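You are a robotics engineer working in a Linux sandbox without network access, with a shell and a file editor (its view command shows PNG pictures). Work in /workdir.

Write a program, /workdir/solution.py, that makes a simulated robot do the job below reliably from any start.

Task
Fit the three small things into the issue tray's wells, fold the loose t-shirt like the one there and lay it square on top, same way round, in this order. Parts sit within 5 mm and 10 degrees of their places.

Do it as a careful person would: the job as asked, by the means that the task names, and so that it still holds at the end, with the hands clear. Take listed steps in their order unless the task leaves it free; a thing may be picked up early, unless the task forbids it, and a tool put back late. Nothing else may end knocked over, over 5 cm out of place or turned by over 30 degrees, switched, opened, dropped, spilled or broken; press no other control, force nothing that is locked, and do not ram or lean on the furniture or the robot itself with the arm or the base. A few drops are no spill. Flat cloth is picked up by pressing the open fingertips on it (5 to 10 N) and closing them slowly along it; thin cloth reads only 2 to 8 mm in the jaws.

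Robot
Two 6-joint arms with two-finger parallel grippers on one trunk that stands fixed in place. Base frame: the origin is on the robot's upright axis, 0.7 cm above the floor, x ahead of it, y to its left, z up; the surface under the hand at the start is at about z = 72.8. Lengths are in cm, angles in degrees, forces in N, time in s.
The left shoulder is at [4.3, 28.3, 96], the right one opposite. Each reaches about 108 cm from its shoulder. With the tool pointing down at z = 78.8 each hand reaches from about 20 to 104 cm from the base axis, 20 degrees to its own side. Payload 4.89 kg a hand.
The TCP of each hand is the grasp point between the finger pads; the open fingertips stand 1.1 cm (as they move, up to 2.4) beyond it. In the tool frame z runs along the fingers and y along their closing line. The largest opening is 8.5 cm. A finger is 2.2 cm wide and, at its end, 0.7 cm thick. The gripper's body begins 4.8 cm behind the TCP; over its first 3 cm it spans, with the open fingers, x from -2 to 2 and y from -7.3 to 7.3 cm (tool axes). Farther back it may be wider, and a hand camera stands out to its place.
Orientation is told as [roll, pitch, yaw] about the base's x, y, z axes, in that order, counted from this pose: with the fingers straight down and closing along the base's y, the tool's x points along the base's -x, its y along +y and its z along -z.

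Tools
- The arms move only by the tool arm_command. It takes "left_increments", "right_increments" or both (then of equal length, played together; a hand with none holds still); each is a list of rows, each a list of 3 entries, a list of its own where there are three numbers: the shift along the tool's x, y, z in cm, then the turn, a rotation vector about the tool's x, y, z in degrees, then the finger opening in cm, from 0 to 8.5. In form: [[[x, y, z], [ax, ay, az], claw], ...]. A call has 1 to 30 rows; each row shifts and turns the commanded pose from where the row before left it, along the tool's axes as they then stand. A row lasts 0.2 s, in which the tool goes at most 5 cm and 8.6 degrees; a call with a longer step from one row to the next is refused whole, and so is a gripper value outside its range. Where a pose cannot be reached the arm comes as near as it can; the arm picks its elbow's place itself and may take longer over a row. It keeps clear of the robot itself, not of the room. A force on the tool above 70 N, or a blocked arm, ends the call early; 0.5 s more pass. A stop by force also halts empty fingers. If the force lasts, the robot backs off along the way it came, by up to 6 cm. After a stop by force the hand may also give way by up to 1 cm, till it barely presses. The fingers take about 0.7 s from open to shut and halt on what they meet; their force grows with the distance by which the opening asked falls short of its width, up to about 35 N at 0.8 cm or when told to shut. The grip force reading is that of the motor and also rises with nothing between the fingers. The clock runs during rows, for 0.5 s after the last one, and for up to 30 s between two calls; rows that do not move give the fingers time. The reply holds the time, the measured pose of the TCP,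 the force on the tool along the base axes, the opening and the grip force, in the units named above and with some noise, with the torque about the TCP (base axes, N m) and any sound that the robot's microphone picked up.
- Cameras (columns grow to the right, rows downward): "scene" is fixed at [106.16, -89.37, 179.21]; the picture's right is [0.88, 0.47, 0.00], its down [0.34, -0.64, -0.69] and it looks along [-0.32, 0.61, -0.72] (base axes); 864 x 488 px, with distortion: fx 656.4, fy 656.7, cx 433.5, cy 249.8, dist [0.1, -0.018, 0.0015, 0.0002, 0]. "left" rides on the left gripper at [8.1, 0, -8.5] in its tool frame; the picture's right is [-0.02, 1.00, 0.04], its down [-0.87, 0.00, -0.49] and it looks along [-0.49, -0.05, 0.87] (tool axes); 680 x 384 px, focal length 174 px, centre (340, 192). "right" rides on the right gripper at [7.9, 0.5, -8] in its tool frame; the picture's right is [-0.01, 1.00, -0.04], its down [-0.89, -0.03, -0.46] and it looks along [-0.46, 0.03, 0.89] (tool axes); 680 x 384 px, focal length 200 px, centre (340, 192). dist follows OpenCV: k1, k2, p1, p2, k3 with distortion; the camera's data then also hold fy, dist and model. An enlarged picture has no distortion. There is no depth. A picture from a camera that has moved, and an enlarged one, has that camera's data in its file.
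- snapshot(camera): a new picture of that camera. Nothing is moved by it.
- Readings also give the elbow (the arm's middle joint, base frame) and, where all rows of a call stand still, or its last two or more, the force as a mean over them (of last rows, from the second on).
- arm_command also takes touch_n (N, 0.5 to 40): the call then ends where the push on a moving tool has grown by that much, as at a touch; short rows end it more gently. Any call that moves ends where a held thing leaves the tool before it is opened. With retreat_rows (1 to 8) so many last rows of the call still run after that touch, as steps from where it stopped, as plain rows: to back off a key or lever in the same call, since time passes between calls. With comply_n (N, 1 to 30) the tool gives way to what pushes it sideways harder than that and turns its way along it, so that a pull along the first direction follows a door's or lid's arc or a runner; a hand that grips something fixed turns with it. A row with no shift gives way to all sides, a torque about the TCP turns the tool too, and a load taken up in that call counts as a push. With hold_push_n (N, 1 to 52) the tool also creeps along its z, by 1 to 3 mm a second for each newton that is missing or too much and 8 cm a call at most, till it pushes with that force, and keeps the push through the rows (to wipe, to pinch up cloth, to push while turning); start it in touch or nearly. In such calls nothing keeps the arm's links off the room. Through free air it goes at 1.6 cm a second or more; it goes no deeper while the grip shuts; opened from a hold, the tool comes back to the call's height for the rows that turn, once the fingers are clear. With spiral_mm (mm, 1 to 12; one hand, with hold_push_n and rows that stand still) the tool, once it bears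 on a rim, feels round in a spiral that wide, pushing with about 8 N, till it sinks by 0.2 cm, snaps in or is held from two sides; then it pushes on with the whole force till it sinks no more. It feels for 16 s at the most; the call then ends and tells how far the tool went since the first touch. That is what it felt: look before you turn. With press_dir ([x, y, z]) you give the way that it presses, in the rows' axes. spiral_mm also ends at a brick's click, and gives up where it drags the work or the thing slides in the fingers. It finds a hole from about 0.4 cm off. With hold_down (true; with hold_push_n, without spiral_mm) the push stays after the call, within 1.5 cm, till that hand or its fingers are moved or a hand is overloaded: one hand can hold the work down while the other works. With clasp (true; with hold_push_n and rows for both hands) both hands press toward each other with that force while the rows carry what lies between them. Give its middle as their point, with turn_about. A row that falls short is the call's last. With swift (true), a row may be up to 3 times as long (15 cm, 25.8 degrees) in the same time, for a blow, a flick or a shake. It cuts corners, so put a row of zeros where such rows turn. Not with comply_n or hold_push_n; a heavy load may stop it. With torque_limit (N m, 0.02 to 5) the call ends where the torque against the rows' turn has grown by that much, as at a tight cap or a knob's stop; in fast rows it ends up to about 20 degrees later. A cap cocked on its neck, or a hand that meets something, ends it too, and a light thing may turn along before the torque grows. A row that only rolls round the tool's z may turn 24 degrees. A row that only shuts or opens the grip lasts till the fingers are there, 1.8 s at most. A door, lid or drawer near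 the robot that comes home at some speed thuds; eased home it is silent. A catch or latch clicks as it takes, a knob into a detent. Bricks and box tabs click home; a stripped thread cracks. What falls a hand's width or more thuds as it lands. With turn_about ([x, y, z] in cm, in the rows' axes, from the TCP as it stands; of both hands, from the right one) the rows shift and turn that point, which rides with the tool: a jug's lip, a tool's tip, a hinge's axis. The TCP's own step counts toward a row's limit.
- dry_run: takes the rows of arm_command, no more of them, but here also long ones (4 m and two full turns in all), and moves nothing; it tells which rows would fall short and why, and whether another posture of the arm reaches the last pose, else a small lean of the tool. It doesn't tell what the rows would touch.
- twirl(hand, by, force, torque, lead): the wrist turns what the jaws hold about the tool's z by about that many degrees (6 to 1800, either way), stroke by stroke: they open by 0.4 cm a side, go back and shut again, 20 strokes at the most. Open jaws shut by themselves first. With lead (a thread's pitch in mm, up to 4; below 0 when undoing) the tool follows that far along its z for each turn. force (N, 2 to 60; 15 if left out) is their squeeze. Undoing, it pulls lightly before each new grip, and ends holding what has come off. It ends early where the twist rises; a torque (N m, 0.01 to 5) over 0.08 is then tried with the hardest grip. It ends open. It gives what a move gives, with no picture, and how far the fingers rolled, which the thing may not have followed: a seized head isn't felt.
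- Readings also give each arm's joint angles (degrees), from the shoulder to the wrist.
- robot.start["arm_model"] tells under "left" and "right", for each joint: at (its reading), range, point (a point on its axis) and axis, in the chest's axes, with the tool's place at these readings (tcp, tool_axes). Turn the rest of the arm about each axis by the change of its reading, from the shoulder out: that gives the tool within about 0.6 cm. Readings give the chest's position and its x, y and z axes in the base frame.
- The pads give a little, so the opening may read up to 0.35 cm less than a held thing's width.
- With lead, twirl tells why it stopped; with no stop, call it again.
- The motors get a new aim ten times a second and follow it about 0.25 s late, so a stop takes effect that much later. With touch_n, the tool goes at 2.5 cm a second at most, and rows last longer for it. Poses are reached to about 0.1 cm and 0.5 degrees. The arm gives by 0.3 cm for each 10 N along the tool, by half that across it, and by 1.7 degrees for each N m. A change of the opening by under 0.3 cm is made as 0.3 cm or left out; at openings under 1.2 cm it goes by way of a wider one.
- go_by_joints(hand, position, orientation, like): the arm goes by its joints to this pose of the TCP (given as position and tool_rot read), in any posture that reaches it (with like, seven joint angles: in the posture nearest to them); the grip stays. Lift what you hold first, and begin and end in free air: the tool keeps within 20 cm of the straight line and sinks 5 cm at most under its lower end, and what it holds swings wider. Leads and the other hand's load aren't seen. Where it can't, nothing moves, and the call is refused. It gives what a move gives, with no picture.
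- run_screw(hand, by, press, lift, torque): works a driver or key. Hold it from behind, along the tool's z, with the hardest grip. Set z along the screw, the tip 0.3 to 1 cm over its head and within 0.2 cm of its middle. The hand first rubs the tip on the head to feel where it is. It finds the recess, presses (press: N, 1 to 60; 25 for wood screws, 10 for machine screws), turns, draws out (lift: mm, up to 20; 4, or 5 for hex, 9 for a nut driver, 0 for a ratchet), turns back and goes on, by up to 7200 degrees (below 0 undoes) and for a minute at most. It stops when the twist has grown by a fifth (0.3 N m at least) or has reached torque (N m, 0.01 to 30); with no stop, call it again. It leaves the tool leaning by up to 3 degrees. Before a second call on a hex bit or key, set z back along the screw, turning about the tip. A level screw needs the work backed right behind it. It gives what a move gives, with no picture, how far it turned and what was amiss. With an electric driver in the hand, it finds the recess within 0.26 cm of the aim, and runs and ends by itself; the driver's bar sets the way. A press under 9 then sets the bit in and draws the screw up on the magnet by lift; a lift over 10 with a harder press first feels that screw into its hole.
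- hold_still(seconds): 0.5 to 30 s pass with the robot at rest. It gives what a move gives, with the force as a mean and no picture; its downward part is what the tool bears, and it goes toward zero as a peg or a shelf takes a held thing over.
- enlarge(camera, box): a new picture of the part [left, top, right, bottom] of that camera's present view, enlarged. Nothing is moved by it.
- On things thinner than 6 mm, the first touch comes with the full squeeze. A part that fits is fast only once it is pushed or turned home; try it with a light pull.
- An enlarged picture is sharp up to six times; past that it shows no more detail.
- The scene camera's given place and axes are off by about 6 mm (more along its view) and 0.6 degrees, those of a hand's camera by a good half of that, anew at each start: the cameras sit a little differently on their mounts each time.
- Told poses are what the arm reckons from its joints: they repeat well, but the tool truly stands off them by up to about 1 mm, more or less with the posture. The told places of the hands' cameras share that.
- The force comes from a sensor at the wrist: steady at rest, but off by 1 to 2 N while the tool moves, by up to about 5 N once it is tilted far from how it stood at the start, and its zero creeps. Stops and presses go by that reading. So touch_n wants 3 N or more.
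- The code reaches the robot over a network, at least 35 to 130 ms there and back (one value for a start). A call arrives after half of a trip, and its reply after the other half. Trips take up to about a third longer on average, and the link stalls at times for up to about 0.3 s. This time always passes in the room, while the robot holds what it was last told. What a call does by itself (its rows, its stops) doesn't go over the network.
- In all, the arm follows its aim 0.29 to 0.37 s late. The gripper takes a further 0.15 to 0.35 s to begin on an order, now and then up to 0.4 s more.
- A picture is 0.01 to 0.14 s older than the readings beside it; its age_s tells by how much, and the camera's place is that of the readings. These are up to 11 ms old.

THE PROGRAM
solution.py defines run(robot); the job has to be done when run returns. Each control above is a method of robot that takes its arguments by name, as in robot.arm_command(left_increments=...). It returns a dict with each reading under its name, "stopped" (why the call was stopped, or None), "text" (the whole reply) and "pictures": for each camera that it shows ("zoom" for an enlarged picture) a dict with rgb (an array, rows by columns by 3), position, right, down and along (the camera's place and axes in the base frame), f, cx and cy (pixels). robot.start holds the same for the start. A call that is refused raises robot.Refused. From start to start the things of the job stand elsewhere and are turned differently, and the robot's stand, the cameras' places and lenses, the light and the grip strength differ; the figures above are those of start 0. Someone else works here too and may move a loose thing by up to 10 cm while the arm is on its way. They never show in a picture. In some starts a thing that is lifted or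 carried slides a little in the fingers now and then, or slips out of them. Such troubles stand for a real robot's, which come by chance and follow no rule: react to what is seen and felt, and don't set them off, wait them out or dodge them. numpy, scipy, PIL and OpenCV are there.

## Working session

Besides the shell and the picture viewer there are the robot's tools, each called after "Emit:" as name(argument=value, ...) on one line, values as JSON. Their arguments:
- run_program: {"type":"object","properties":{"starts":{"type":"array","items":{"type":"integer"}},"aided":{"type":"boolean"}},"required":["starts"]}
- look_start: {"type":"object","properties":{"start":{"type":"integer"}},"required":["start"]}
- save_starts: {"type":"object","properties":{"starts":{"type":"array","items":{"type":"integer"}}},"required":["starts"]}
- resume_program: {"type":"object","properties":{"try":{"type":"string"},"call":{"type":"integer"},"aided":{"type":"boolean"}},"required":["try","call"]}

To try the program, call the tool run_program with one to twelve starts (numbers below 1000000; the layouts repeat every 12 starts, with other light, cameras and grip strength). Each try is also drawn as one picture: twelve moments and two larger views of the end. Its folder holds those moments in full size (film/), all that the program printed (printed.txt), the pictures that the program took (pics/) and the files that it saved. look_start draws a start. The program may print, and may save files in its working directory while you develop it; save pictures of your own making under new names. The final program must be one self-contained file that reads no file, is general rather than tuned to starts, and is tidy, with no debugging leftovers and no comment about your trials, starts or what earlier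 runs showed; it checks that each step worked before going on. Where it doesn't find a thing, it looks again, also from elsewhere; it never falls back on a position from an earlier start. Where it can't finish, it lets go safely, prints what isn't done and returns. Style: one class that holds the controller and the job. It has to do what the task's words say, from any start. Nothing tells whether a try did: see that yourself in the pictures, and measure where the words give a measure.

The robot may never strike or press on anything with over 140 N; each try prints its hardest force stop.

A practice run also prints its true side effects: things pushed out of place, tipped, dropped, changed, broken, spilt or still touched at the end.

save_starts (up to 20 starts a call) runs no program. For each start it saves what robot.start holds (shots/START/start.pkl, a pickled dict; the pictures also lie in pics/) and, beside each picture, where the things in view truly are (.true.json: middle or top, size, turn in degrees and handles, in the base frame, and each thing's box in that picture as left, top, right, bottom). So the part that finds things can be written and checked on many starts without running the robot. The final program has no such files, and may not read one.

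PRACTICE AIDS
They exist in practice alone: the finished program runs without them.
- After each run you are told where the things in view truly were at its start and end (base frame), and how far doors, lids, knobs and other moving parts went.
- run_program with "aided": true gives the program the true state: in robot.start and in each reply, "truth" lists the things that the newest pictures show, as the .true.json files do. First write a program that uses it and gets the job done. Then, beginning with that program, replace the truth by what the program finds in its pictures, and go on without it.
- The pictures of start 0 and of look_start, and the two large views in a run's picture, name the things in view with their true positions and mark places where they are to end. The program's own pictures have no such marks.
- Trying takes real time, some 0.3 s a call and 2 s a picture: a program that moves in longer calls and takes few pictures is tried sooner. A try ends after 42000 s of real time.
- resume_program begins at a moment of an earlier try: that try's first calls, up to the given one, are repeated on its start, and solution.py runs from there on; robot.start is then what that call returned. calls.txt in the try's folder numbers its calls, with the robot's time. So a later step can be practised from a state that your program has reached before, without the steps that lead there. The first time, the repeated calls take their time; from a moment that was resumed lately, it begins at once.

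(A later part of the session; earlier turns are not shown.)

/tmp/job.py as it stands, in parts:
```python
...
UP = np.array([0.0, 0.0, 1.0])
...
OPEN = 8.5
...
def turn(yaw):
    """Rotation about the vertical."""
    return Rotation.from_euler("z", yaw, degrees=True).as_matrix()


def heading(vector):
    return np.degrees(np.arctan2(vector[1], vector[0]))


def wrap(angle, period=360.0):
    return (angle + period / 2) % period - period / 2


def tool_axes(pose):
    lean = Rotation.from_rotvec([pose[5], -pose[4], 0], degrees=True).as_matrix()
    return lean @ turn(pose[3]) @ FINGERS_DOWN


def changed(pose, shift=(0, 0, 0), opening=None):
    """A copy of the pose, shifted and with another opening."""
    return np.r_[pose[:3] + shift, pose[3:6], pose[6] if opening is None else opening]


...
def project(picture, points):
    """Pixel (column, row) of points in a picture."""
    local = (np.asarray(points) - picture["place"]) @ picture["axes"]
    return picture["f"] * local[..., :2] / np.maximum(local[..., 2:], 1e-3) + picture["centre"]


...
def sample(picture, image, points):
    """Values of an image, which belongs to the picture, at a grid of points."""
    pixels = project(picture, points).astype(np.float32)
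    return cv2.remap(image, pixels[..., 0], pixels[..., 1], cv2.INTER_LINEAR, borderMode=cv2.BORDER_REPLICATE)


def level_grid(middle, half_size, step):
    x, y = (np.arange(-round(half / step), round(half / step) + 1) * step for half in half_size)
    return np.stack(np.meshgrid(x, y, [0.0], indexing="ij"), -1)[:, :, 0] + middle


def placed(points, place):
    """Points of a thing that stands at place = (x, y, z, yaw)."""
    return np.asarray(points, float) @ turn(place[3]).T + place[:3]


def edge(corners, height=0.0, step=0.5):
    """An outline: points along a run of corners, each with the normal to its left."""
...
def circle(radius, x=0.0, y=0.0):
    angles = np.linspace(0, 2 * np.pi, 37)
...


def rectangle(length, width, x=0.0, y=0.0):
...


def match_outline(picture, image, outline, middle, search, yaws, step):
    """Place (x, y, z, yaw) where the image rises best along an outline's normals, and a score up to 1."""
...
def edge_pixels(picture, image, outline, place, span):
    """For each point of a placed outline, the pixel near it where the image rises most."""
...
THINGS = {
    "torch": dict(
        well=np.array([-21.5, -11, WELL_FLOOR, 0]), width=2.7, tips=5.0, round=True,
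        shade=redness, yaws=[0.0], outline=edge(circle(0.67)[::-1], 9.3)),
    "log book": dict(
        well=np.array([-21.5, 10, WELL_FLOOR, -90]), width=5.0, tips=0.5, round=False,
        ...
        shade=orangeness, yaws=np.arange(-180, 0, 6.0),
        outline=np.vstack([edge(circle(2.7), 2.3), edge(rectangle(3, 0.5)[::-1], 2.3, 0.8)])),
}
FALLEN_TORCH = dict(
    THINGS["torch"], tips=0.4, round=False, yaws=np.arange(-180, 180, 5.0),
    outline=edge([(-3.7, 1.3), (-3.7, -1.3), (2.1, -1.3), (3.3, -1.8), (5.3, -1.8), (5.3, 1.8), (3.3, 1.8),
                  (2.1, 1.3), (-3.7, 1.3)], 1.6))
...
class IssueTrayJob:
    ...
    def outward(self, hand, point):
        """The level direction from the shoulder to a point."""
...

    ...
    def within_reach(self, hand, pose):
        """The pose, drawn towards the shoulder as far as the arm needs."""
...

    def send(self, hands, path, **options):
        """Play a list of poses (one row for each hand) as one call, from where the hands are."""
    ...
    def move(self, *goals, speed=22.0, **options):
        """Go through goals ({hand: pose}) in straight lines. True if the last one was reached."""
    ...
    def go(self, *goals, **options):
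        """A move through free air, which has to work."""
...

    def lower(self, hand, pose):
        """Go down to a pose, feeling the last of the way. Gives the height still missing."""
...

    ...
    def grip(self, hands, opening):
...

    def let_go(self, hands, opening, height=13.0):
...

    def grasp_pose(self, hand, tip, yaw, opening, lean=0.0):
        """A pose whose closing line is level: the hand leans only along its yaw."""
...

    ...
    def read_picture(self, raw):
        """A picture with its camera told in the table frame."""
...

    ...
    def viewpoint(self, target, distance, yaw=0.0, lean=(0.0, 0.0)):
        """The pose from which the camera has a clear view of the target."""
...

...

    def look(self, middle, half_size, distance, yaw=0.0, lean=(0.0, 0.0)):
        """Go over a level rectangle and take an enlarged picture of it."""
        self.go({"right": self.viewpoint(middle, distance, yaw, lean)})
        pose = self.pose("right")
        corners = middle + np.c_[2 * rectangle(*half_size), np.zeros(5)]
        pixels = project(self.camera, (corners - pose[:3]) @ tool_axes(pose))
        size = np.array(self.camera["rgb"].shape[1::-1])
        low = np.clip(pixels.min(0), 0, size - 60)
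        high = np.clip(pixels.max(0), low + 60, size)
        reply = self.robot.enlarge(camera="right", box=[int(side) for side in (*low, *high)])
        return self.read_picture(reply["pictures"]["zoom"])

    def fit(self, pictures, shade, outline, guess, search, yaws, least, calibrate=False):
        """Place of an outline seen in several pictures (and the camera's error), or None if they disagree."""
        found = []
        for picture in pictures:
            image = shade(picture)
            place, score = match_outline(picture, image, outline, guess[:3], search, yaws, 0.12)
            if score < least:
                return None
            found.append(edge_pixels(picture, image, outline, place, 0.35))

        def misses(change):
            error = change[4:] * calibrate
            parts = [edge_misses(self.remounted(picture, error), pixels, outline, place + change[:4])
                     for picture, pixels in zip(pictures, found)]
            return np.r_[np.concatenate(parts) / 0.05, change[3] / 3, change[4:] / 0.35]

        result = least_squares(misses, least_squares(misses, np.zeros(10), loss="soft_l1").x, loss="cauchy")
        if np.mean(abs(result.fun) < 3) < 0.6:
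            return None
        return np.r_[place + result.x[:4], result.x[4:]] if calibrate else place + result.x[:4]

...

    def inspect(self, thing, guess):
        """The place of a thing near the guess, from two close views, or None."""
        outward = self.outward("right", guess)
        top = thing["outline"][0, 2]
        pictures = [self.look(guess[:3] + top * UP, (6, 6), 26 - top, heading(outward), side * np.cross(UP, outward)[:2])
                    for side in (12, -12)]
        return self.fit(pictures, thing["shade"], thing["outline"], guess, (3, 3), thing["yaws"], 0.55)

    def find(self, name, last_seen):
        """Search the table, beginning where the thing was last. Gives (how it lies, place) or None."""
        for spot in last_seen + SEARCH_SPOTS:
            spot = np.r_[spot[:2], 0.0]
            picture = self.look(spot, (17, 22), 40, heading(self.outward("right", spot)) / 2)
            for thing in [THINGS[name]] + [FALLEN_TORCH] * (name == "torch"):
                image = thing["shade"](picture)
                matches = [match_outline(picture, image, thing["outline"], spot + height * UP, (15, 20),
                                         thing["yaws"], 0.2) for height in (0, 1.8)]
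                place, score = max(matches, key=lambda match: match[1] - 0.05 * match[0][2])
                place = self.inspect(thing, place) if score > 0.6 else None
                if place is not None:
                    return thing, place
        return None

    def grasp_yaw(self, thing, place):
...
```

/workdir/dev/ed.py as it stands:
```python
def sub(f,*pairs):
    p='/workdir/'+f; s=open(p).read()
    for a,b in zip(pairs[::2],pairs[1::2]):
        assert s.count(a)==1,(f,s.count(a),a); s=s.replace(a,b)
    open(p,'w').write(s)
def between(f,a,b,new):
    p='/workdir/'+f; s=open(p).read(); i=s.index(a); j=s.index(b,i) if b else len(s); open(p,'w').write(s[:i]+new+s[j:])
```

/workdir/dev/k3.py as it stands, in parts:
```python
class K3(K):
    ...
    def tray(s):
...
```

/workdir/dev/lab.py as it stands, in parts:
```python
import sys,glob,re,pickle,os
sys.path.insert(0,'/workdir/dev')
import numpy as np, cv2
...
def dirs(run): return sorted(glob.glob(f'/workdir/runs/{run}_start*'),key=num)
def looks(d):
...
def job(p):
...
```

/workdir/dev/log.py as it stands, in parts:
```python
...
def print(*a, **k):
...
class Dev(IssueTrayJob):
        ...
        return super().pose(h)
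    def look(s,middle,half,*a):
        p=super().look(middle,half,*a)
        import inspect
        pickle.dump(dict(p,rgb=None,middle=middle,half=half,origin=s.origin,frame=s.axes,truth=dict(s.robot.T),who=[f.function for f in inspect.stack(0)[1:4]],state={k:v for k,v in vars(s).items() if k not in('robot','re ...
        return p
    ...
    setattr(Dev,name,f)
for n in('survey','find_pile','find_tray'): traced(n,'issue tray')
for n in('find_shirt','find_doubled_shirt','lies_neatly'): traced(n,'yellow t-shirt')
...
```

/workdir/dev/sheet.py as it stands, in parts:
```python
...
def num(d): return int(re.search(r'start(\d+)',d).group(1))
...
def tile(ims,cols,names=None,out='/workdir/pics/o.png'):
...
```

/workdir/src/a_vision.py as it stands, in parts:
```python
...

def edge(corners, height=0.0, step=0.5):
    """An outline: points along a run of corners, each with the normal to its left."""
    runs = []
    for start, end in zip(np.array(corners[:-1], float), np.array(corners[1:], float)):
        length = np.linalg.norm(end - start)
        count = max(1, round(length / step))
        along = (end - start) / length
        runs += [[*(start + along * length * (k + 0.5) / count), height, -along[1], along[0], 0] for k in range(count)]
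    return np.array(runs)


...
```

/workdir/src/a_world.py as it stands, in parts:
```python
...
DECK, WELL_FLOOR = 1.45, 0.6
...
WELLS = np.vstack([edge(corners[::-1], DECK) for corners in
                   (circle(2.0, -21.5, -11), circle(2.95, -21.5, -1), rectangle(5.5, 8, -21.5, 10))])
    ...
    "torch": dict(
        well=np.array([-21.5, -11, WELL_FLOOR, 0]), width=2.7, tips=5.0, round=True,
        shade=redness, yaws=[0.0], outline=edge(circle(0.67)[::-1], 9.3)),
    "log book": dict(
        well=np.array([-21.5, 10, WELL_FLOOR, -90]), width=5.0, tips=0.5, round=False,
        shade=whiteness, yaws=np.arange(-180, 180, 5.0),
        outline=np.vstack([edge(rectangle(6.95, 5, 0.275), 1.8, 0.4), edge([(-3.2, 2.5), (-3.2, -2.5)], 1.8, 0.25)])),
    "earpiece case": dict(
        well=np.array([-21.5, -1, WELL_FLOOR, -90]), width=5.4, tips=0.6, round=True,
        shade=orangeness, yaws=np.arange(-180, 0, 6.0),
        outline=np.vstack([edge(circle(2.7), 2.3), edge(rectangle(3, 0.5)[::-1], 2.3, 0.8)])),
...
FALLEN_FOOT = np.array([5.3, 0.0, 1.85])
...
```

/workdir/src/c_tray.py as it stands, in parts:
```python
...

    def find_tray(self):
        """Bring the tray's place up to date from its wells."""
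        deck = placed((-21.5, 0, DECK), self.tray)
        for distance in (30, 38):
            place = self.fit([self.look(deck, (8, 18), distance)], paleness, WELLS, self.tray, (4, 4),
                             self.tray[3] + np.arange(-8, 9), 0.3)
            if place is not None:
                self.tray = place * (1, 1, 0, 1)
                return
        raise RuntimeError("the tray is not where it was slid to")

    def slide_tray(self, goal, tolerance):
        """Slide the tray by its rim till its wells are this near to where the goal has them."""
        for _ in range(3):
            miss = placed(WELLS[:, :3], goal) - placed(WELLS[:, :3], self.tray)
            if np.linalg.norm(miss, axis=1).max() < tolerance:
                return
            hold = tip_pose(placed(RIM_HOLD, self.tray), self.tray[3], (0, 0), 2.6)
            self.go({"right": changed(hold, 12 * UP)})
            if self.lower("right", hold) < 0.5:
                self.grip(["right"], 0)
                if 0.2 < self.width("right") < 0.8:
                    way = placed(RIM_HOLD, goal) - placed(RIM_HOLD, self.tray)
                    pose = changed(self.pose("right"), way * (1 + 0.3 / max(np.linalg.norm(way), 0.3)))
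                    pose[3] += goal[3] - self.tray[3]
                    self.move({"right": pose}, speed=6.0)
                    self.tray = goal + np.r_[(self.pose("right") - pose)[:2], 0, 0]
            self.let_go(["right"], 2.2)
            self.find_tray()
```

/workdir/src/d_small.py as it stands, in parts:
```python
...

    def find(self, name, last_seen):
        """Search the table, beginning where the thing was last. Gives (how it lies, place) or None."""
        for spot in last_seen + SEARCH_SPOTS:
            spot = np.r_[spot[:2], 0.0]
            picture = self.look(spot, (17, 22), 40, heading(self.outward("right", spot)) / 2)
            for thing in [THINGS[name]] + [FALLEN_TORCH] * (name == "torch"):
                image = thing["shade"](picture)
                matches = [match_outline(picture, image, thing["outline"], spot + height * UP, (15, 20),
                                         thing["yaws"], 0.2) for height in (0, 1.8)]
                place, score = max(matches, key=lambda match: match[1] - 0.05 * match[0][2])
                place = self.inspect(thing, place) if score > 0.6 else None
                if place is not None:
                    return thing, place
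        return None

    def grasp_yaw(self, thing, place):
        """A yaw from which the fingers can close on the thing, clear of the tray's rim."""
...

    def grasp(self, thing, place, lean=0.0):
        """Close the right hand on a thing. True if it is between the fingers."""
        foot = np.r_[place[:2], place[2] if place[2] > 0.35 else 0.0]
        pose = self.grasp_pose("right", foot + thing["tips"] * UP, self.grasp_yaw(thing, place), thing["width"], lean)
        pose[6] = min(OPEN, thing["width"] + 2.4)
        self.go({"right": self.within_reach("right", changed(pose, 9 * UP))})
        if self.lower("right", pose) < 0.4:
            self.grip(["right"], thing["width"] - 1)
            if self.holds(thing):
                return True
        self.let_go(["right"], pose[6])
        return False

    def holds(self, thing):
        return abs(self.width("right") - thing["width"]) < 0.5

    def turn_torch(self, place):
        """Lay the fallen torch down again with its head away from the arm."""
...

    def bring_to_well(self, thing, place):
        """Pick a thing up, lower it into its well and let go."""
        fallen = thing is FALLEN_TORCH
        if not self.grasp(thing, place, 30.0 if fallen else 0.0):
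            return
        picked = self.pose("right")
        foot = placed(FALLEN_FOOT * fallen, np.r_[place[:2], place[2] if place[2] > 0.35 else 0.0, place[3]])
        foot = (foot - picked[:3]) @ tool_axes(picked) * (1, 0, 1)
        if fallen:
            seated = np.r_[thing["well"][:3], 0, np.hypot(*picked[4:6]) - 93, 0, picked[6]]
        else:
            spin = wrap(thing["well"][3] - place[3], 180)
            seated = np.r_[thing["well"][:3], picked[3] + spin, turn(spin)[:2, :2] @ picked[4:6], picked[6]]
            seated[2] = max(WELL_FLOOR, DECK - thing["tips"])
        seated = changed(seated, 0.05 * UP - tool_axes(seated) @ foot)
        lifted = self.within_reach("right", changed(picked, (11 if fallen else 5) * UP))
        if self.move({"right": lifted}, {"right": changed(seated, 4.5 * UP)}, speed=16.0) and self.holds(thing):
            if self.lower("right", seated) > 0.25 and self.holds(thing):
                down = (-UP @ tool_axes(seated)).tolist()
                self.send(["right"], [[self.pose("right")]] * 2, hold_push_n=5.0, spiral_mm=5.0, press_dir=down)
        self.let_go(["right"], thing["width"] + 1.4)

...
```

View /workdir/pics/o.png

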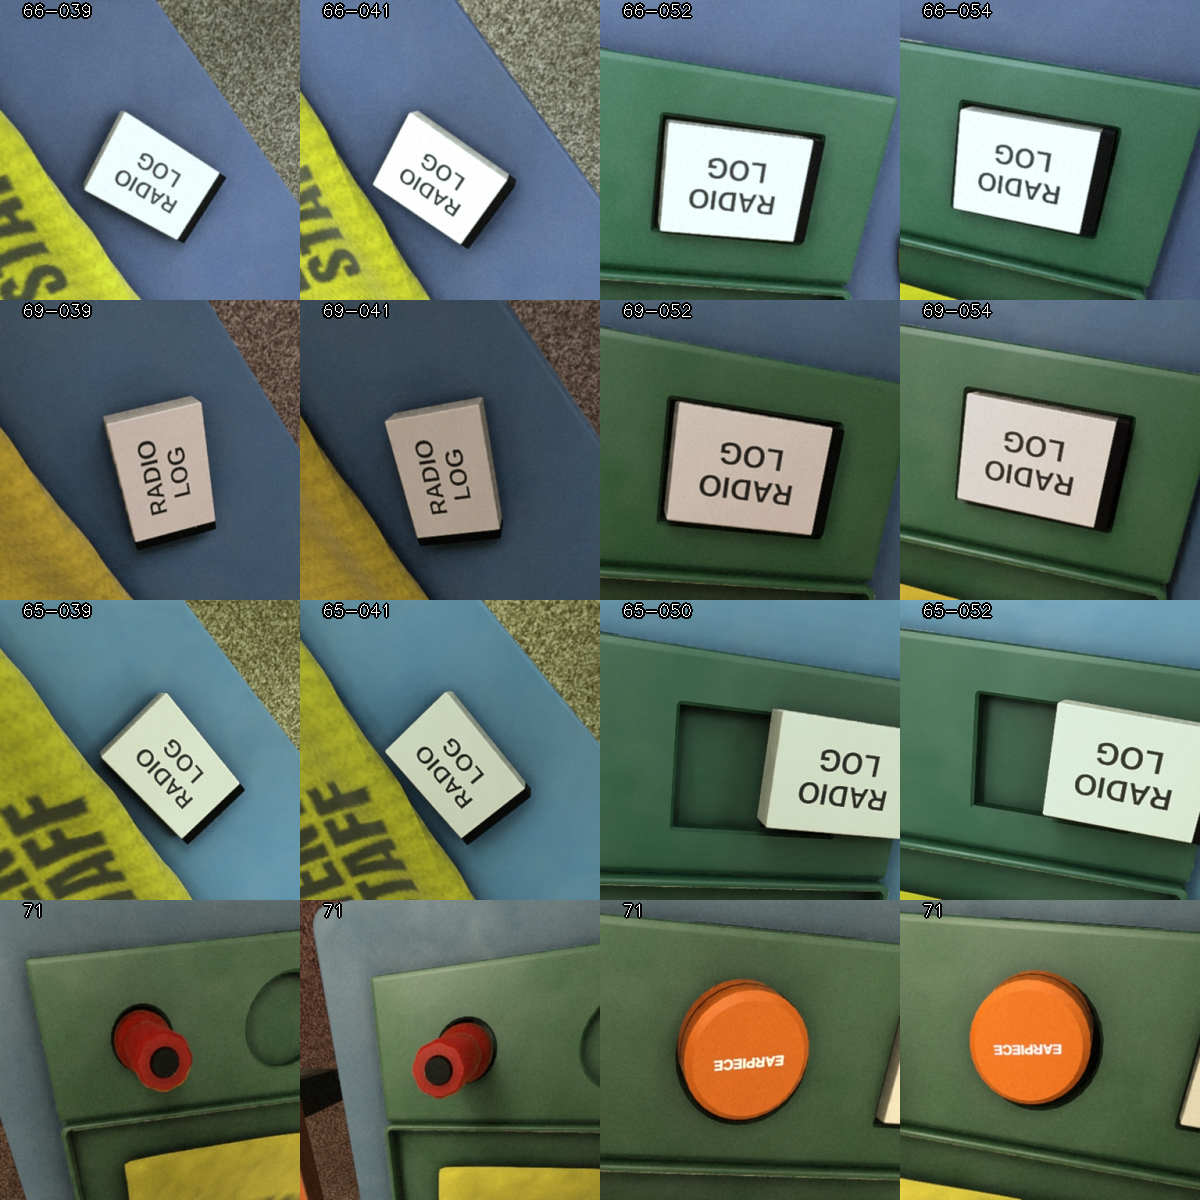

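```bash
cd /workdir && cat > /tmp/e.py <<'E'
import sys; sys.path.insert(0,'/workdir/dev')
from ed import *
between('src/b_ctrl.py','    def look(self','    def fit(self','''    def picture_of(self, middle, half_size):
        """An enlarged picture of a level rectangle."""
        pose = self.pose("right")
        corners = middle + np.c_[2 * rectangle(*half_size), np.zeros(5)]
        pixels = project(self.camera, (corners - pose[:3]) @ tool_axes(pose))
        size = np.array(self.camera["rgb"].shape[1::-1])
        low = np.clip(pixels.min(0), 0, size - 60)
        high = np.clip(pixels.max(0), low + 60, size)
        reply = self.robot.enlarge(camera="right", box=[int(side) for side in (*low, *high)])
        return self.read_picture(reply["pictures"]["zoom"])

    def look(self, middle, half_size, distance, yaw=0.0, lean=(0.0, 0.0)):
        self.go({"right": self.viewpoint(middle, distance, yaw, lean)})
        return self.picture_of(middle, half_size)

''')
sub('src/b_ctrl.py','''            found.append(edge_pixels(picture, image, outline, place, 0.35))
''','''            found.append(edge_pixels(picture, image, outline, place, 0.35))
            yaws = [yaw for yaw in yaws if abs(wrap(yaw - place[3])) < 15]
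''')
between('src/d_small.py','    def inspect(self','    def find(self','''    def inspect(self, thing, guess):
        """The place of a thing near the guess, from two close views, or None."""
        top = thing["outline"][0, 2]
        for _ in range(2):
            facing = heading(self.outward("right", guess))
            pictures = [self.look(guess[:3] + top * UP, (7, 7), 26 - top, facing, lean * turn(facing)[:2, 1])
                        for lean in (12, -12)]
            place = self.fit(pictures, thing["shade"], thing["outline"], guess, (3, 3), thing["yaws"], 0.55)
            if place is None or not -0.8 < place[2] < 3.5:
                return None
            if np.linalg.norm(place[:2] - guess[:2]) < 2:
                return place
            guess = place
        return None

    def still_at(self, thing, place):
        """Whether the camera, from where it is, sees the thing at its place."""
        picture = self.picture_of(place[:3] + thing["outline"][0, 2] * UP, (6, 6))
        seen, score = match_outline(picture, thing["shade"](picture), thing["outline"], place[:3], (2, 2),
                                    place[3:], 0.12)
        return score > 0.4 and np.linalg.norm(seen[:2] - place[:2]) < 0.7

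''')
sub('src/a_world.py','circle(0.67)[::-1], 9.3)','circle(0.67)[::-1], 9.1)','edge(circle(2.7), 2.3), edge(rectangle(3, 0.5)[::-1], 2.3, 0.8)','edge(circle(2.7), 2.0), edge(rectangle(3, 0.5)[::-1], 2.3, 0.8)')
E
python3 /tmp/e.py; cat > /tmp/a.py <<'E'
import sys; sys.path.insert(0,'/workdir/dev')
from lab import *
# re-fit all inspections offline
import job as J
res={}
for d in dirs('012'):
    L=[p for p in looks(d) if 'inspect' in p['who']]
    lines=[l for l in open(d+'/log.txt') if l.startswith('INSPECT')]
    seen=set()
    for k,l in enumerate(lines):
        name=[n for n in THINGS if n in l][0]; P=L[2*k:2*k+2]; j=job(P[0])
        tr=np.array(l.split('true [')[1].split(']')[0].split(),float)
        if (name,tuple(tr)) in seen: continue
        seen.add((name,tuple(tr)))
        th=THINGS[name] if tr[4]<45 else FALLEN_TORCH
        if th is FALLEN_TORCH and 'fallen' not in l: continue
        g=np.r_[P[0]['middle'][:2],max(0,tr[2]),0]
        r=j.fit(P,th['shade'],th['outline'],g,(3,3),th['yaws'],0.55)
        res.setdefault((name,'well' if tr[0]<-20 and tr[1]<15 else 'table',th is FALLEN_TORCH),[]).append(np.r_[num(d),(r[:3]-tr[:3]),wrap(r[3]-tr[3]),r[2]] if r is not None else np.r_[num(d),[np.nan]*5])
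for k,v in res.items(): print(k); print(np.array(v).T)
E
python3 /tmp/a.py
```

```text
('log book', 'table', False)
[[60.   61.   62.   62.   63.   64.   65.   66.   67.   68.   69.   70.   71.  ]
 [ 0.17  0.01  0.     nan -0.18 -0.01  0.04  0.11 -0.07  0.07 -0.04 -0.02  0.03]
 [-0.04 -0.11 -0.15   nan  0.03 -0.12  0.09 -0.02  0.02 -0.04 -0.03 -0.05 -0.13]
 [-0.11  0.12  0.01   nan -0.04  0.11 -0.04 -0.1   0.11 -0.02  0.03  0.05 -0.03]
 [ 0.46 -0.35  0.19   nan  0.73 -0.48  0.12  0.18  0.57 -0.03 -0.23 -0.44 -0.41]
 [-0.21  0.19  0.15   nan  0.01 -0.06 -0.13 -0.15 -0.03 -0.08  0.09 -0.02  0.11]]
('log book', 'well', False)
[[  60.     61.     62.     63.     64.     65.     65.     66.     67.     68.     69.     70.     71.  ]
 [   0.04   -0.02   -0.09   -0.14   -0.07   -0.07   -0.07   -0.01    0.01    0.01   -0.07    0.1    -0.05]
 [  -0.08   -0.56   -0.1     0.01   -0.72   -0.58    0.05   -0.11    0.01   -0.61   -0.04   -0.54   -0.05]
 [  -0.02    0.07    0.     -0.09   -0.08    0.06    0.03    0.09    0.13   -0.04    0.01   -0.05   -0.08]
 [   0.39 -179.51    0.55    0.84  179.89  179.97    0.87    0.62    0.62 -179.69   -0.39 -179.7    -0.12]
 [   0.48    0.74    0.74    0.56    0.35    1.57    0.54    0.64    0.59    0.5     0.67    0.48    0.66]]
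('earpiece case', 'table', False)
[[60.   61.   62.   63.   64.   65.   66.   67.   68.   69.   70.   71.  ]
 [ 0.18 -0.01 -0.03 -0.13  0.01  0.01  0.09  0.13  0.04  0.03  0.09 -0.11]
 [-0.08 -0.02 -0.05 -0.04 -0.05 -0.01 -0.03  0.13 -0.11 -0.03  0.01 -0.13]
 [-0.07  0.11  0.    0.25  0.1   0.05 -0.02 -0.09  0.09  0.07 -0.02  0.11]
 [ 1.82  4.6   1.05  1.    0.68 -0.16  0.48 -7.69  0.23 -0.12  4.77 -0.52]
 [-0.17  0.18  0.14  0.3  -0.07 -0.04 -0.07 -0.23  0.03  0.13 -0.09  0.25]]
('earpiece case', 'well', False)
[[60.   61.   62.   63.   64.   65.   66.   67.   68.   69.   70.   71.  ]
 [ 0.08 -0.04 -0.1  -0.08 -0.02  0.01  0.02  0.04 -0.01 -0.01  0.03 -0.01]
 [-0.06  0.   -0.09  0.09 -0.11  0.02  0.01  0.01 -0.08 -0.    0.02 -0.05]
 [ 0.07  0.15  0.1  -0.01  0.13  0.11 -0.02  0.19  0.11  0.11  0.08  0.5 ]
 [ 1.93  6.91  0.26  1.27  1.05  5.41  0.23 -1.05  1.85 -0.94  5.92  4.66]
 [ 0.57  0.82  0.84  0.64  0.56  0.62  0.53  0.65  0.65  0.77  0.61  1.04]]
('torch', 'table', True)
[[ 63.  ]
 [ -0.21]
 [ -0.24]
 [  0.63]
 [118.66]
 [ -0.02]]
('torch', 'well', False)
[[ 63.    64.    65.    66.    67.    68.    69.    70.    71.  ]
 [ -0.09  -0.04   0.04   0.     0.01   0.01  -0.02   0.12  -0.14]
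 [  0.01  -0.13  -0.04  -0.09   0.1   -0.08   0.04  -0.04   0.03]
 [ -0.13   0.04  -0.05  -0.03  -0.09   0.03   0.04  -0.12  -0.04]
 [ -1.35  76.16  91.    74.91  54.26  76.6   55.17 123.87  69.27]
 [  0.52   0.47   0.46   0.52   0.37   0.57   0.7    0.41   0.7 ]]
('torch', 'table', False)
[[ 65.    66.    67.    68.    69.    70.    71.  ]
 [ -0.02   0.02   0.1    0.03  -0.02   0.02  -0.17]
 [  0.03  -0.07   0.12  -0.1    0.04   0.07  -0.06]
 [ -0.09   0.05  -0.43  -0.02  -0.03   0.04  -0.02]
 [ 91.55  73.52  81.62  77.2   55.07 107.5   69.29]
 [ -0.18   0.    -0.57  -0.08   0.03  -0.03   0.12]]
```

```bash
cd /workdir && cat > /tmp/a.py <<'E'
import sys; sys.path.insert(0,'/workdir/dev')
from lab import *
ims=[]
for name,k in (('log book',4),('earpiece case',8)):
    d='runs/012_start70'
    P=[p for p in looks(d) if 'inspect' in p['who']][k:k+2]; j=job(P[0]); th=THINGS[name]
    r=j.fit(P,th['shade'],th['outline'],np.r_[P[0]['middle'][:2],0,0],(3,3),th['yaws'],0.55)
    G=placed(level_grid(np.array([0,0,1.8 if k==4 else 2.3]),(4,4),1/60),r).transpose(1,0,2)[::-1]
    im=sample(P[0],P[0]['rgb'],G).copy()
    for u in range(0,481,30): 
        c=(255,0,0) if u%60==0 else (0,160,255)
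        im[u,::3]=c; im[::3,u]=c
    ims.append(im)
tile(ims,2)
E
python3 /tmp/a.py
```

```text
(no output)
```

View /workdir/pics/o.png

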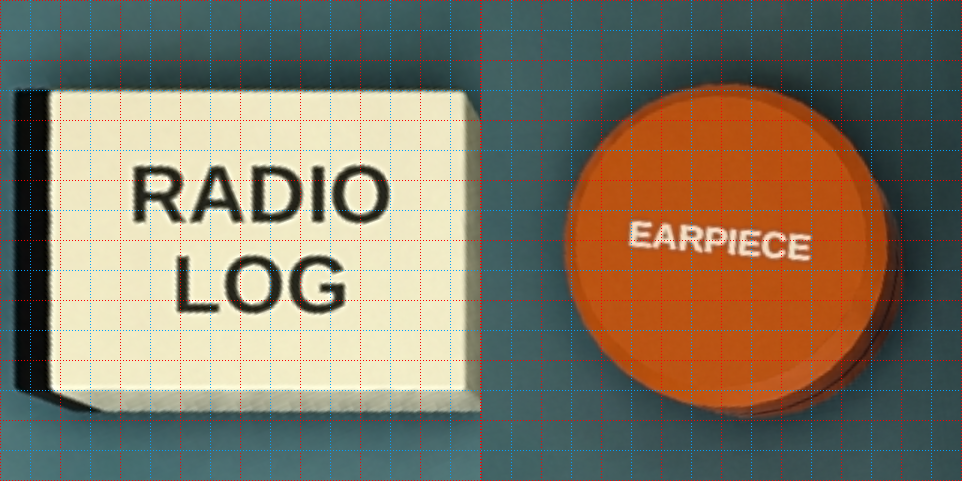

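```bash
cd /workdir && cat > /tmp/e.py <<'E'
import sys; sys.path.insert(0,'/workdir/dev')
from ed import *
sub('src/a_world.py','''np.vstack([edge(rectangle(6.95, 5, 0.275), 1.8, 0.4), edge([(-3.2, 2.5), (-3.2, -2.5)], 1.8, 0.25)])),''',
'''np.vstack([edge(rectangle(6.92, 5, 0.29), 1.8, 0.4), edge([(-1.78, 0.3), (-1.78, 1.2)], 1.8, 0.1),
                           edge([(2.48, 1.05), (2.48, 0.45)], 1.8, 0.1)])),''',
'np.arange(-180, 0, 6.0)','np.arange(-180, 0, 3.0)','edge(rectangle(3, 0.5)[::-1], 2.3, 0.8)','edge(rectangle(3, 0.42)[::-1], 2.3, 0.35)',
'width=5.0, tips=0.5','width=5.0, tips=0.65','width=5.4, tips=0.6','width=5.4, tips=0.8')
E
python3 /tmp/e.py; cat > dev/refit.py <<'E'
import sys; sys.path.insert(0,'/workdir/dev')
from lab import *
res={}
for d in dirs(sys.argv[1]):
    L=[p for p in looks(d) if 'inspect' in p['who']]
    lines=[l for l in open(d+'/log.txt') if l.startswith('INSPECT')]
    seen=set()
    for k,l in enumerate(lines):
        name=[n for n in THINGS if n in l][0]; P=L[2*k:2*k+2]; j=job(P[0])
        if name=='torch': continue
        tr=np.array(l.split('true [')[1].split(']')[0].split(),float)
        if (name,tuple(tr)) in seen: continue
        seen.add((name,tuple(tr)))
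        th=THINGS[name]
        g=np.r_[P[0]['middle'][:2],max(0,tr[2]),0]
        r=j.fit(P,th['shade'],th['outline'],g,(3,3),th['yaws'],0.55)
        sc=match_outline(P[0],th['shade'](P[0]),th['outline'],g[:3],(3,3),th['yaws'],0.12)[1]
        res.setdefault((name,'well' if tr[0]<-20 and tr[1]<15 else 'table'),[]).append(np.r_[num(d),(r[:3]-tr[:3]),wrap(r[3]-tr[3]),r[2],sc] if r is not None else np.r_[num(d),[np.nan]*5,sc])
for k,v in res.items(): print(k); print(np.array(v).T)
E
python3 dev/refit.py 012
```

```text
('log book', 'table')
[[60.   61.   62.   62.   63.   64.   65.   66.   67.   68.   69.   70.   71.  ]
 [ 0.14 -0.    0.01   nan -0.18 -0.01  0.04  0.11 -0.09  0.07 -0.03 -0.03  0.02]
 [-0.06 -0.1  -0.14   nan  0.05 -0.08  0.09  0.    0.02 -0.03 -0.01 -0.04 -0.12]
 [-0.05  0.11  0.03   nan -0.06  0.09 -0.02 -0.12  0.15 -0.01  0.02  0.07 -0.02]
 [ 0.4  -0.44  0.15   nan  0.62 -0.35 -0.01  0.15  0.6  -0.08 -0.28 -0.47 -0.44]
 [-0.15  0.18  0.17   nan -0.01 -0.08 -0.11 -0.17  0.01 -0.07  0.08  0.    0.12]
 [ 0.84  0.85  0.85  0.37  0.84  0.83  0.85  0.87  0.86  0.88  0.84  0.85  0.86]]
('log book', 'well')
[[  60.     61.     62.     63.     64.     65.     65.     66.     67.     68.     69.     70.     71.  ]
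 [   0.04   -0.04   -0.09   -0.14   -0.12   -0.07   -0.07   -0.01    0.     -0.     -0.07    0.08   -0.05]
 [  -0.06    0.     -0.08    0.03   -0.16   -0.6     0.06   -0.08    0.02   -0.05   -0.02    0.02   -0.03]
 [  -0.02    0.11    0.01   -0.07    0.08    0.09    0.06    0.09    0.15    0.01    0.01   -0.     -0.05]
 [   0.32    0.41    0.44    0.68   -0.29 -179.7     0.76    0.55    0.53    0.34   -0.4     0.24   -0.21]
 [   0.48    0.78    0.75    0.58    0.51    1.6     0.57    0.64    0.61    0.55    0.67    0.53    0.69]
 [   0.89    0.9     0.89    0.89    0.9     0.68    0.88    0.89    0.9     0.9     0.88    0.9     0.87]]
('earpiece case', 'table')
[[60.   61.   62.   63.   64.   65.   66.   67.   68.   69.   70.   71.  ]
 [ 0.17 -0.   -0.03 -0.13  0.02  0.02  0.09  0.1   0.04  0.04  0.08 -0.11]
 [-0.08 -0.02 -0.06 -0.04 -0.04 -0.01 -0.03  0.11 -0.11 -0.02  0.02 -0.13]
 [-0.05  0.14  0.01  0.25  0.1   0.06 -0.01  0.04  0.1   0.06  0.05  0.14]
 [ 1.25  0.44  0.81  0.56  0.92  0.61  0.34 -0.1   0.34  0.5   0.32  0.55]
 [-0.15  0.21  0.15  0.3  -0.07 -0.03 -0.06 -0.1   0.04  0.12 -0.02  0.28]
 [ 0.88  0.91  0.88  0.86  0.89  0.89  0.9   0.86  0.87  0.9   0.89  0.9 ]]
('earpiece case', 'well')
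[[60.   61.   62.   63.   64.   65.   66.   67.   68.   69.   70.   71.  ]
 [ 0.09 -0.03 -0.1  -0.09 -0.    0.03  0.02  0.04 -0.01 -0.    0.04  0.07]
 [-0.06  0.01 -0.09  0.09 -0.11  0.02  0.01  0.01 -0.08 -0.    0.03  0.01]
 [ 0.08  0.22  0.12 -0.01  0.13  0.16 -0.02  0.19  0.13  0.11  0.17  0.71]
 [ 1.24 -0.5   0.78  0.94  0.05  0.35  0.76 -0.13 -0.2  -0.39  0.22  0.44]
 [ 0.58  0.89  0.86  0.64  0.56  0.67  0.53  0.65  0.67  0.77  0.7   1.25]
 [ 0.89  0.91  0.88  0.88  0.91  0.88  0.89  0.88  0.85  0.92  0.92  0.86]]
```

```bash
cd /workdir && grep -n "" runs/012_start62/log.txt | awk '/INSPECT log book/{c++} c>=1' | head -24 | cut -c1-200
```

```text
109:INSPECT log book  [-24.84  68.55   0.15 -80.08] true [-24.85  68.7    0.14 -80.34   0.  ]
110:#138 [187s t=191.9] bring_to_well>grasp>go n=8 | r [-24.9, 68.6, 11.7, 100.1, 0.0, -0.1] F[0.1, -0.2, 0.3] w7.39
111:#139 [188s t=193.1] bring_to_well>grasp>lower n=2 | r [-24.8, 68.5, 5.5, 100.0, 0.0, -0.2] F[0.0, -0.1, 0.3] w7.39
112:#140 [190s t=195.5] bring_to_well>grasp>lower n=8 | r [-24.9, 68.5, 2.6, 100.0, 0.0, -0.2] F[-0.1, -0.1, 0.1] w7.39
113:#141 [191s t=197.0] seat>bring_to_well>grasp>grip n=1 | r [-24.9, 68.5, 2.6, 100.0, 0.0, -0.2] F[-0.1, -0.2, 0.5] w4.99
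114:#142 [193s t=198.8] work>seat>bring_to_well n=21 | r [-24.3, 59.1, 7.7, 98.4, -0.1, 0.1] F[-0.5, -0.5, -0.4] w4.0 STOP stopped in row 6 (right hand): the held thing left the tool; the commanded po
115:#143 [194s t=200.2] seat>bring_to_well>let_go>grip n=1 | r [-24.3, 59.1, 7.7, 98.4, -0.1, -0.0] F[-0.3, -0.1, -0.3] w6.4
116:#144 [196s t=201.6] bring_to_well>let_go>rise n=3 | r [-24.3, 59.1, 20.7, 98.4, -0.1, -0.0] F[-0.3, -0.3, -0.2] w6.4
117:#145 [199s t=205.9] look>look>go n=13 | r [-18.1, 7.6, 17.8, 12.3, -2.5, 11.7] F[-1.1, 0.5, 0.2] w8.51
118:#147 [201s t=208.3] look>look>go n=3 | r [-19.5, 13.8, 17.8, 12.2, 2.3, -11.8] F[0.3, -0.3, 0.4] w8.51
119:INSPECT log book  None true [-24.78  66.28   0.14 -80.34   0.  ]
120:#149 [204s t=211.6] look>look>go n=11 | r [-24.8, 59.1, 31.4, 25.2, 0.1, -0.2] F[-0.6, -0.5, 0.1] w8.51
121:#151 [207s t=214.1] look>look>go n=5 | r [-20.7, 66.8, 17.3, 53.5, -9.6, 7.5] F[-0.3, -0.4, 0.4] w8.51
122:#153 [208s t=215.6] look>look>go n=3 | r [-26.0, 70.6, 17.3, 53.4, 9.9, -7.1] F[0.0, -0.1, -0.1] w8.51
123:INSPECT log book  [-24.85  66.2    0.13 -80.09] true [-24.78  66.28   0.14 -80.34   0.  ]
124:#155 [211s t=218.3] bring_to_well>grasp>go n=8 | r [-24.9, 66.1, 11.6, 99.7, -0.1, -0.3] F[-0.1, -0.3, 0.4] w7.39
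125:#156 [212s t=219.5] bring_to_well>grasp>lower n=2 | r [-24.9, 66.2, 5.6, 100.2, -0.0, 0.2] F[-0.2, -0.6, 0.5] w7.39
126:#157 [213s t=221.9] bring_to_well>grasp>lower n=8 | r [-24.8, 66.1, 2.6, 99.7, -0.0, 0.2] F[-0.4, -0.3, 0.2] w7.39
127:#158 [215s t=223.5] seat>bring_to_well>grasp>grip n=1 | r [-24.8, 66.1, 2.7, 99.7, -0.0, 0.2] F[-0.7, -0.4, 0.8] w4.99
128:#159 [221s t=228.4] work>seat>bring_to_well n=20 | r [-21.4, 10.0, 8.3, 90.0, -0.1, -0.3] F[-0.2, -0.2, -0.4] w4.99
129:#160 [222s t=229.4] seat>bring_to_well>lower n=1 | r [-21.5, 9.9, 6.6, 89.5, 0.0, 0.4] F[0.0, 0.0, -0.6] w4.99
130:#161 [226s t=232.0] seat>bring_to_well>lower n=8 | r [-21.5, 9.9, 3.8, 90.0, -0.1, 0.4] F[-0.4, -0.1, 1.1] w4.99 STOP stopped in row 8 (right hand): the force on the tool changed by as much as was
131:#162 [228s t=233.4] seat>bring_to_well>let_go>grip n=1 | r [-21.5, 9.9, 3.8, 90.0, -0.1, 0.4] F[-0.6, -0.1, 0.9] w6.4
132:#163 [229s t=234.8] bring_to_well>let_go>rise n=3 | r [-21.5, 9.9, 16.8, 90.0, 0.0, 0.4] F[-0.2, -0.1, 0.2] w6.4
```

```bash
cd /workdir && cat > /tmp/e.py <<'E'
import sys; sys.path.insert(0,'/workdir/dev')
from ed import *
sub('src/a_world.py','edge(circle(2.7), 2.0)','edge(circle(2.7), 2.1)',
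 'well=np.array([-21.5, -11, WELL_FLOOR, 0])','well=(-21.5, -11)','well=np.array([-21.5, 10, WELL_FLOOR, -90])','well=(-21.5, 10)','well=np.array([-21.5, -1, WELL_FLOOR, -90])','well=(-21.5, -1)')
sub('src/a_vision.py','''def edge(corners''','''def settled(place):
    """A measured place, put down on the table if it is that near to it."""
    return place * (1, 1, place[2] > 0.35, 1)


def edge(corners''')
between('src/d_small.py','    def grasp(self','    def holds(self','''    def grasp(self, thing, place, lean=0.0):
        """Close the right hand on a thing, unless it has been moved. True if it is between the fingers."""
        tip = settled(place)[:3] + thing["tips"] * UP
        pose = self.grasp_pose("right", tip, self.grasp_yaw(thing, place), thing["width"], lean)
        pose[6] = min(OPEN, thing["width"] + 2.4)
        self.go({"right": self.within_reach("right", changed(pose, 9 * UP))})
        if self.still_at(thing, place) and self.lower("right", pose) < 0.4 and self.still_at(thing, place):
            self.grip(["right"], thing["width"] - 1)
            if self.holds(thing):
                return True
        self.let_go(["right"], pose[6])
        return False

''')
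between('src/d_small.py','    def bring_to_well(self',None,'''    def well(self, thing):
        """The place where a thing belongs, with its lettering square to the tray."""
        return np.r_[placed((*thing["well"], WELL_FLOOR), self.tray), self.tray[3] - 90]

    def seating_pose(self, thing, place):
        """The pose that stands the thing, just grasped at this place, in its well."""
        picked, well = self.pose("right"), self.well(thing)
        foot = placed(FALLEN_FOOT * (thing is FALLEN_TORCH), settled(place))
        foot = (foot - picked[:3]) @ tool_axes(picked) * (1, 0, 1)
        if thing is FALLEN_TORCH:
            pose = np.r_[well[:3], 0, np.hypot(*picked[4:6]) - 93, 0, picked[6]]
        else:
            spin = wrap(well[3] - place[3], 180) * (thing is not THINGS["torch"])
            pose = np.r_[well[:2], max(WELL_FLOOR, DECK - thing["tips"]), picked[3] + spin,
                         turn(spin)[:2, :2] @ picked[4:6], picked[6]]
        return changed(pose, 0.05 * UP - tool_axes(pose) @ foot)

    def bring_to_well(self, thing, place):
        """Lift the grasped thing, lower it into its well, feeling for that if need be, and let go."""
        seated = self.seating_pose(thing, place)
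        lifted = self.within_reach("right", changed(self.pose("right"), (11 if thing is FALLEN_TORCH else 5) * UP))
        if self.move({"right": lifted}, {"right": changed(seated, 4.5 * UP)}, speed=16.0) and self.holds(thing):
            if self.lower("right", seated) > 0.5 and self.holds(thing):
                down = (-UP @ tool_axes(seated)).tolist()
                self.send(["right"], [[self.pose("right")]] * 2, hold_push_n=5.0, spiral_mm=5.0, press_dir=down)
        self.let_go(["right"], thing["width"] + 1.4)

    def is_seated(self, thing, place):
        if place is None or thing is FALLEN_TORCH:
            return False
        miss = place - self.well(thing)
        return np.hypot(*miss[:2]) < 0.48 and miss[2] < 0.33 and (thing["round"] or abs(wrap(miss[3], 180)) < 8)

    def seat(self, name):
        """Get a thing into its well, going after it if it is moved or slips."""
        upright, last_seen = THINGS[name], []
        for _ in range(7):
            thing, place = self.find(name, last_seen) or self.find(name, [], 48) or (None, None)
            if thing is None:
                return
            last_seen = [place]
            if thing is FALLEN_TORCH and abs(wrap(place[3] - heading(self.outward("right", place)))) > 60:
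                self.turn_torch(place)
            elif not self.is_seated(thing, place) and self.grasp(thing, place, 30.0 * (thing is FALLEN_TORCH)):
                self.bring_to_well(thing, place)
                last_seen = [self.pose("right"), place]
                thing, place = upright, self.inspect(upright, self.well(upright))
                if not self.is_seated(thing, place):
                    self.find_tray()
            if self.is_seated(thing, place):
                self.undone.remove(f"the {name} is not in its well")
                return
''')
sub('src/d_small.py','def find(self, name, last_seen):','def find(self, name, last_seen, distance=40):','(17, 22), 40,','(17, 22), distance,')
between('src/c_tray.py','    def find_tray(self','    def slide_tray','''    def find_tray(self):
        """Bring the tray's place up to date from its wells."""
        deck = placed((-21.5, 0, DECK), self.tray)
        for search, distance in ((3, 28), (12, 36)):
            pictures = [self.look(deck, np.add((5, 15), search), distance, yaw) for yaw in (-40, 40)]
            yaws = self.tray[3] + np.arange(-2 * search, 2 * search + 1)
            place = self.fit(pictures, paleness, WELLS, self.tray, (search, search), yaws, 0.3)
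            if place is not None:
                self.tray = place * (1, 1, 0, 1)
                return
        raise RuntimeError("the tray was not found again")

''')
sub('dev/log.py','''    def look(s,middle,half,*a):
        p=super().look(middle,half,*a)''','''    def picture_of(s,middle,half):
        p=super().picture_of(middle,half)''',"inspect.stack(0)[1:4]","inspect.stack(0)[1:5]",
"for n in('survey',","for n in('still_at','survey',")
E
python3 /tmp/e.py; cat dev/fake.py | head -60; cat dev/e6.py | head -120
```

```text
"""Kinematic stand-in that checks row limits and syntax before a real try."""
import numpy as np, pickle, sys, os
from scipy.spatial.transform import Rotation as Rot
sys.path.insert(0,'/workdir/dev')
import util
D=np.diag([-1.,1,-1])
import glob
Z=util.load(sorted(glob.glob('/workdir/runs/007_start10/pics/*zoom.png'))[1])
class Fake:
    class Refused(Exception): pass
    def __init__(s,n):
        s.start=util.start(n); s.T=list(util.truth(n%12).values()); s.start['truth']=s.T; s.t=0
        s.P={h:(np.array(s.start[h+'_position']),D.copy()) for h in('left','right')}; s.w={'left':8.5,'right':8.5}
    def reply(s):
        r=dict(s.start); r['clock']=round(s.t,1)
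        for h,(p,R) in s.P.items():
            r[h+'_position']=list(np.round(p,2).tolist()); r[h+'_tool_rot']=np.round(Rot.from_matrix(R@D).as_euler('xyz',degrees=True),1).tolist(); r[h+'_grip_width']=max(s.w[h],.28)
        r['pictures']=dict(r['pictures'],zoom=Z); return r
    def arm_command(s,left_increments=None,right_increments=None,**k):
        m=3 if k.get('swift') else 1
        if left_increments and right_increments: assert len(left_increments)==len(right_increments)
        for h,rows in(('left',left_increments),('right',right_increments)):
            if not rows: continue
            assert len(rows)<=30; p,R=s.P[h]; n=len(rows)
            for d,w,c in rows:
                assert np.linalg.norm(d)<=5*m and np.linalg.norm(w)<=8.6*m and 0<=c<=8.5,(d,w,c)
                p=p+R@d; R=R@Rot.from_rotvec(w,degrees=True).as_matrix(); s.w[h]=c
            s.P[h]=(p,R)
        s.t+=n*.2+.6; return s.reply()
    def snapshot(s,**k): return s.reply()
    enlarge=hold_still=snapshot
if __name__=='__main__':
    for n in map(int,sys.argv[1:]):
        d=f'/tmp/fake/x_start{n}'; os.makedirs(d,exist_ok=True); os.chdir(d); open('log.txt','w')
        g={}; exec(compile(open('/workdir/solution.py').read().replace(': return\n',': pass\n'),'/workdir/solution.py','exec'),g); f=Fake(n); g['run'](f); print(n,'ok',round(f.t,1),[l.strip() for l in open('log.txt') if 'UNREACH' in l][:5])
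VAR={3:dict(wl=3),12:dict(wl=2.5,a=22),24:dict(wl=3.5,deep=2),31:dict(wl=2,a=24,w=7),38:dict(wl=3,deep=2,sh=(-14,14)),39:dict(wl=4,w=5,deep=-1),
     43:dict(wl=3,push=5,a=26,sh=(-14,13),turn=-10),45:dict(wl=2.5,w=7,deep=1,tens=1),58:dict(wl=3.5,a=22,push=5,tens=1),16:dict(wl=3,a=24,deep=1,inn=4),
     49:dict(wl=2.5,push=9,w=5,deep=3),34:dict(wl=2,a=22,sh=(-14,13),inn=4,w=7)}
def rot(a): return np.array([[np.cos(np.radians(a)),-np.sin(np.radians(a))],[np.sin(np.radians(a)),np.cos(np.radians(a))]])
def straighten(c,V):
    t=c.see('start'); oc=t['oc']; l=oc[3]-oc[2]; l[2]=0; l/=np.linalg.norm(l); up=np.array([l[1],-l[0],0]); mid=(oc[2]+oc[3])/2
    a=V.get('a',19); b=np.interp(a,[19,21,36],[7.7,7.0,-2.8]); yaw=np.degrees(np.arctan2(up[1],up[0]))
    pts={h:(*(mid+k*a*l+b*up)[:2],yaw) for h,k in(('left',1),('right',-1))}
    w={'left':V['wl'],'right':4.5}; c.pinch(pts,w,4,V.get('push',7))
    for k in range(3):
        g={h:c.last[h+'_grip_width'] for h in HANDS}; bad=[h for h in HANDS if not 0.1<g[h]<0.5]
        if not bad: break
        c.let_go(bad,w=3,up=3)
        for h in bad: w[h]+=0.7 if g[h]<=0.1 else -0.7
        c.pinch({h:pts[h] for h in bad},w,4,high=3)
    vc=(oc[0][1]+oc[1][1])/2+1; r=a-1.2
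    both=lambda u,z,dv=0:{'left':(u,vc+r+dv,z,0),'right':(u,vc-r+dv,z,0)}
    c.carry([{h:(p[0]-9,p[1]+4,16,yaw*.7) for h,p in pts.items()},both(-20,26)],speed=20); c.see('raised')
    c.carry([both(-40,22)],speed=20); t=c.see('pulled')
    hem=(t['oc'][0]+t['oc'][1])/2; ue=hem[0]-(13.25-b)+1; dv=hem[1]-vc
    c.carry([both(ue-25,24,dv),both(ue-10,14,dv),both(ue,2,dv)],speed=18)
    c.let_go(HANDS)
    return c.over('H1')
def lay(c,V,t):
    P=cloth_points(c.seenzoom,c.o,c.psi,box=(-30.3,22,19,100)); vf=t['neck'][1]-13.3; ue=np.median(profile(P,1,vf-3,vf+3,-1)[:,1])
    far=np.array([t['neck'][0]-3,vf]); near=np.array([ue+V.get('inn',2.5),vf]); print('line',far,near)
    c.slide((-10,17.25),V.get('sh',(-12,13)),V.get('turn',0)); c.move({'right':(c.W(-18,12,36),ori(c.psi,8,c.psi),6)},speed=24); o,ang=c.tray()
    w=V.get('w',6)
    c.move({'left':(c.W(near[0]-4,near[1]+6,20),ori(c.psi,10,c.psi),w)},speed=24,turn=42)
    c.pinch({'right':(*far,0),'left':(*near,0)},w,6,top=0.6)
    D=far[0]-near[0]+V.get('tens',0.3); k=V.get('deep',0)
    def both(v,z,vl=None):
        return {'right':(*(o+rot(ang)@[15.4,v]),z,ang),'left':(*(o+rot(ang)@[15.4-D,v if vl is None else vl]),z,ang)}
    c.carry([{'right':(far[0],vf+4,25,0),'left':(far[0]-D,vf+4,25,0)},{'right':(far[0]-1,vf-6,52,0),'left':(far[0]-1-D,vf-6,52,0)}],speed=22); c.see('lifted')
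    c.carry([both(10,55),both(-8,54)],speed=15,hold=2); c.see('up')
    c.carry([both(-1.7,45),both(14.3+k,28-k)],speed=15); c.see('flap laid')
    c.carry([both(2.3,19.5),both(-6.7,11),both(-11.5,5.5)],speed=15); c.see('laid')
    c.let_go(HANDS,w=4)
    c.move({'right':(c.W(o[0]-4,o[1],38),ori(c.psi,12,c.psi),8.5),'left':(c.W(-25,70,30),ori(-30,20,-30),8.5)},speed=24,turn=42,tag='over')
    c.zoom('right',[100,0,580,271]); c.see('H2')
    at=o+rot(ang)@[-10,17.6]; c.slide(at,np.array([-10,17.6])-at,-ang)
    c.move({'right':(c.W(-4,0,38),ori(c.psi,12,c.psi),8.5)},speed=24,turn=42,tag='over')
    c.zoom('right',[100,0,580,271]); c.see('end'); c.tray()
def run(robot):
    n=int(os.getcwd().split('start')[-1]); V=VAR[n]
    c = K3(robot); c.frame(*small(c))
    lay(c,V,straighten(c,V))
```

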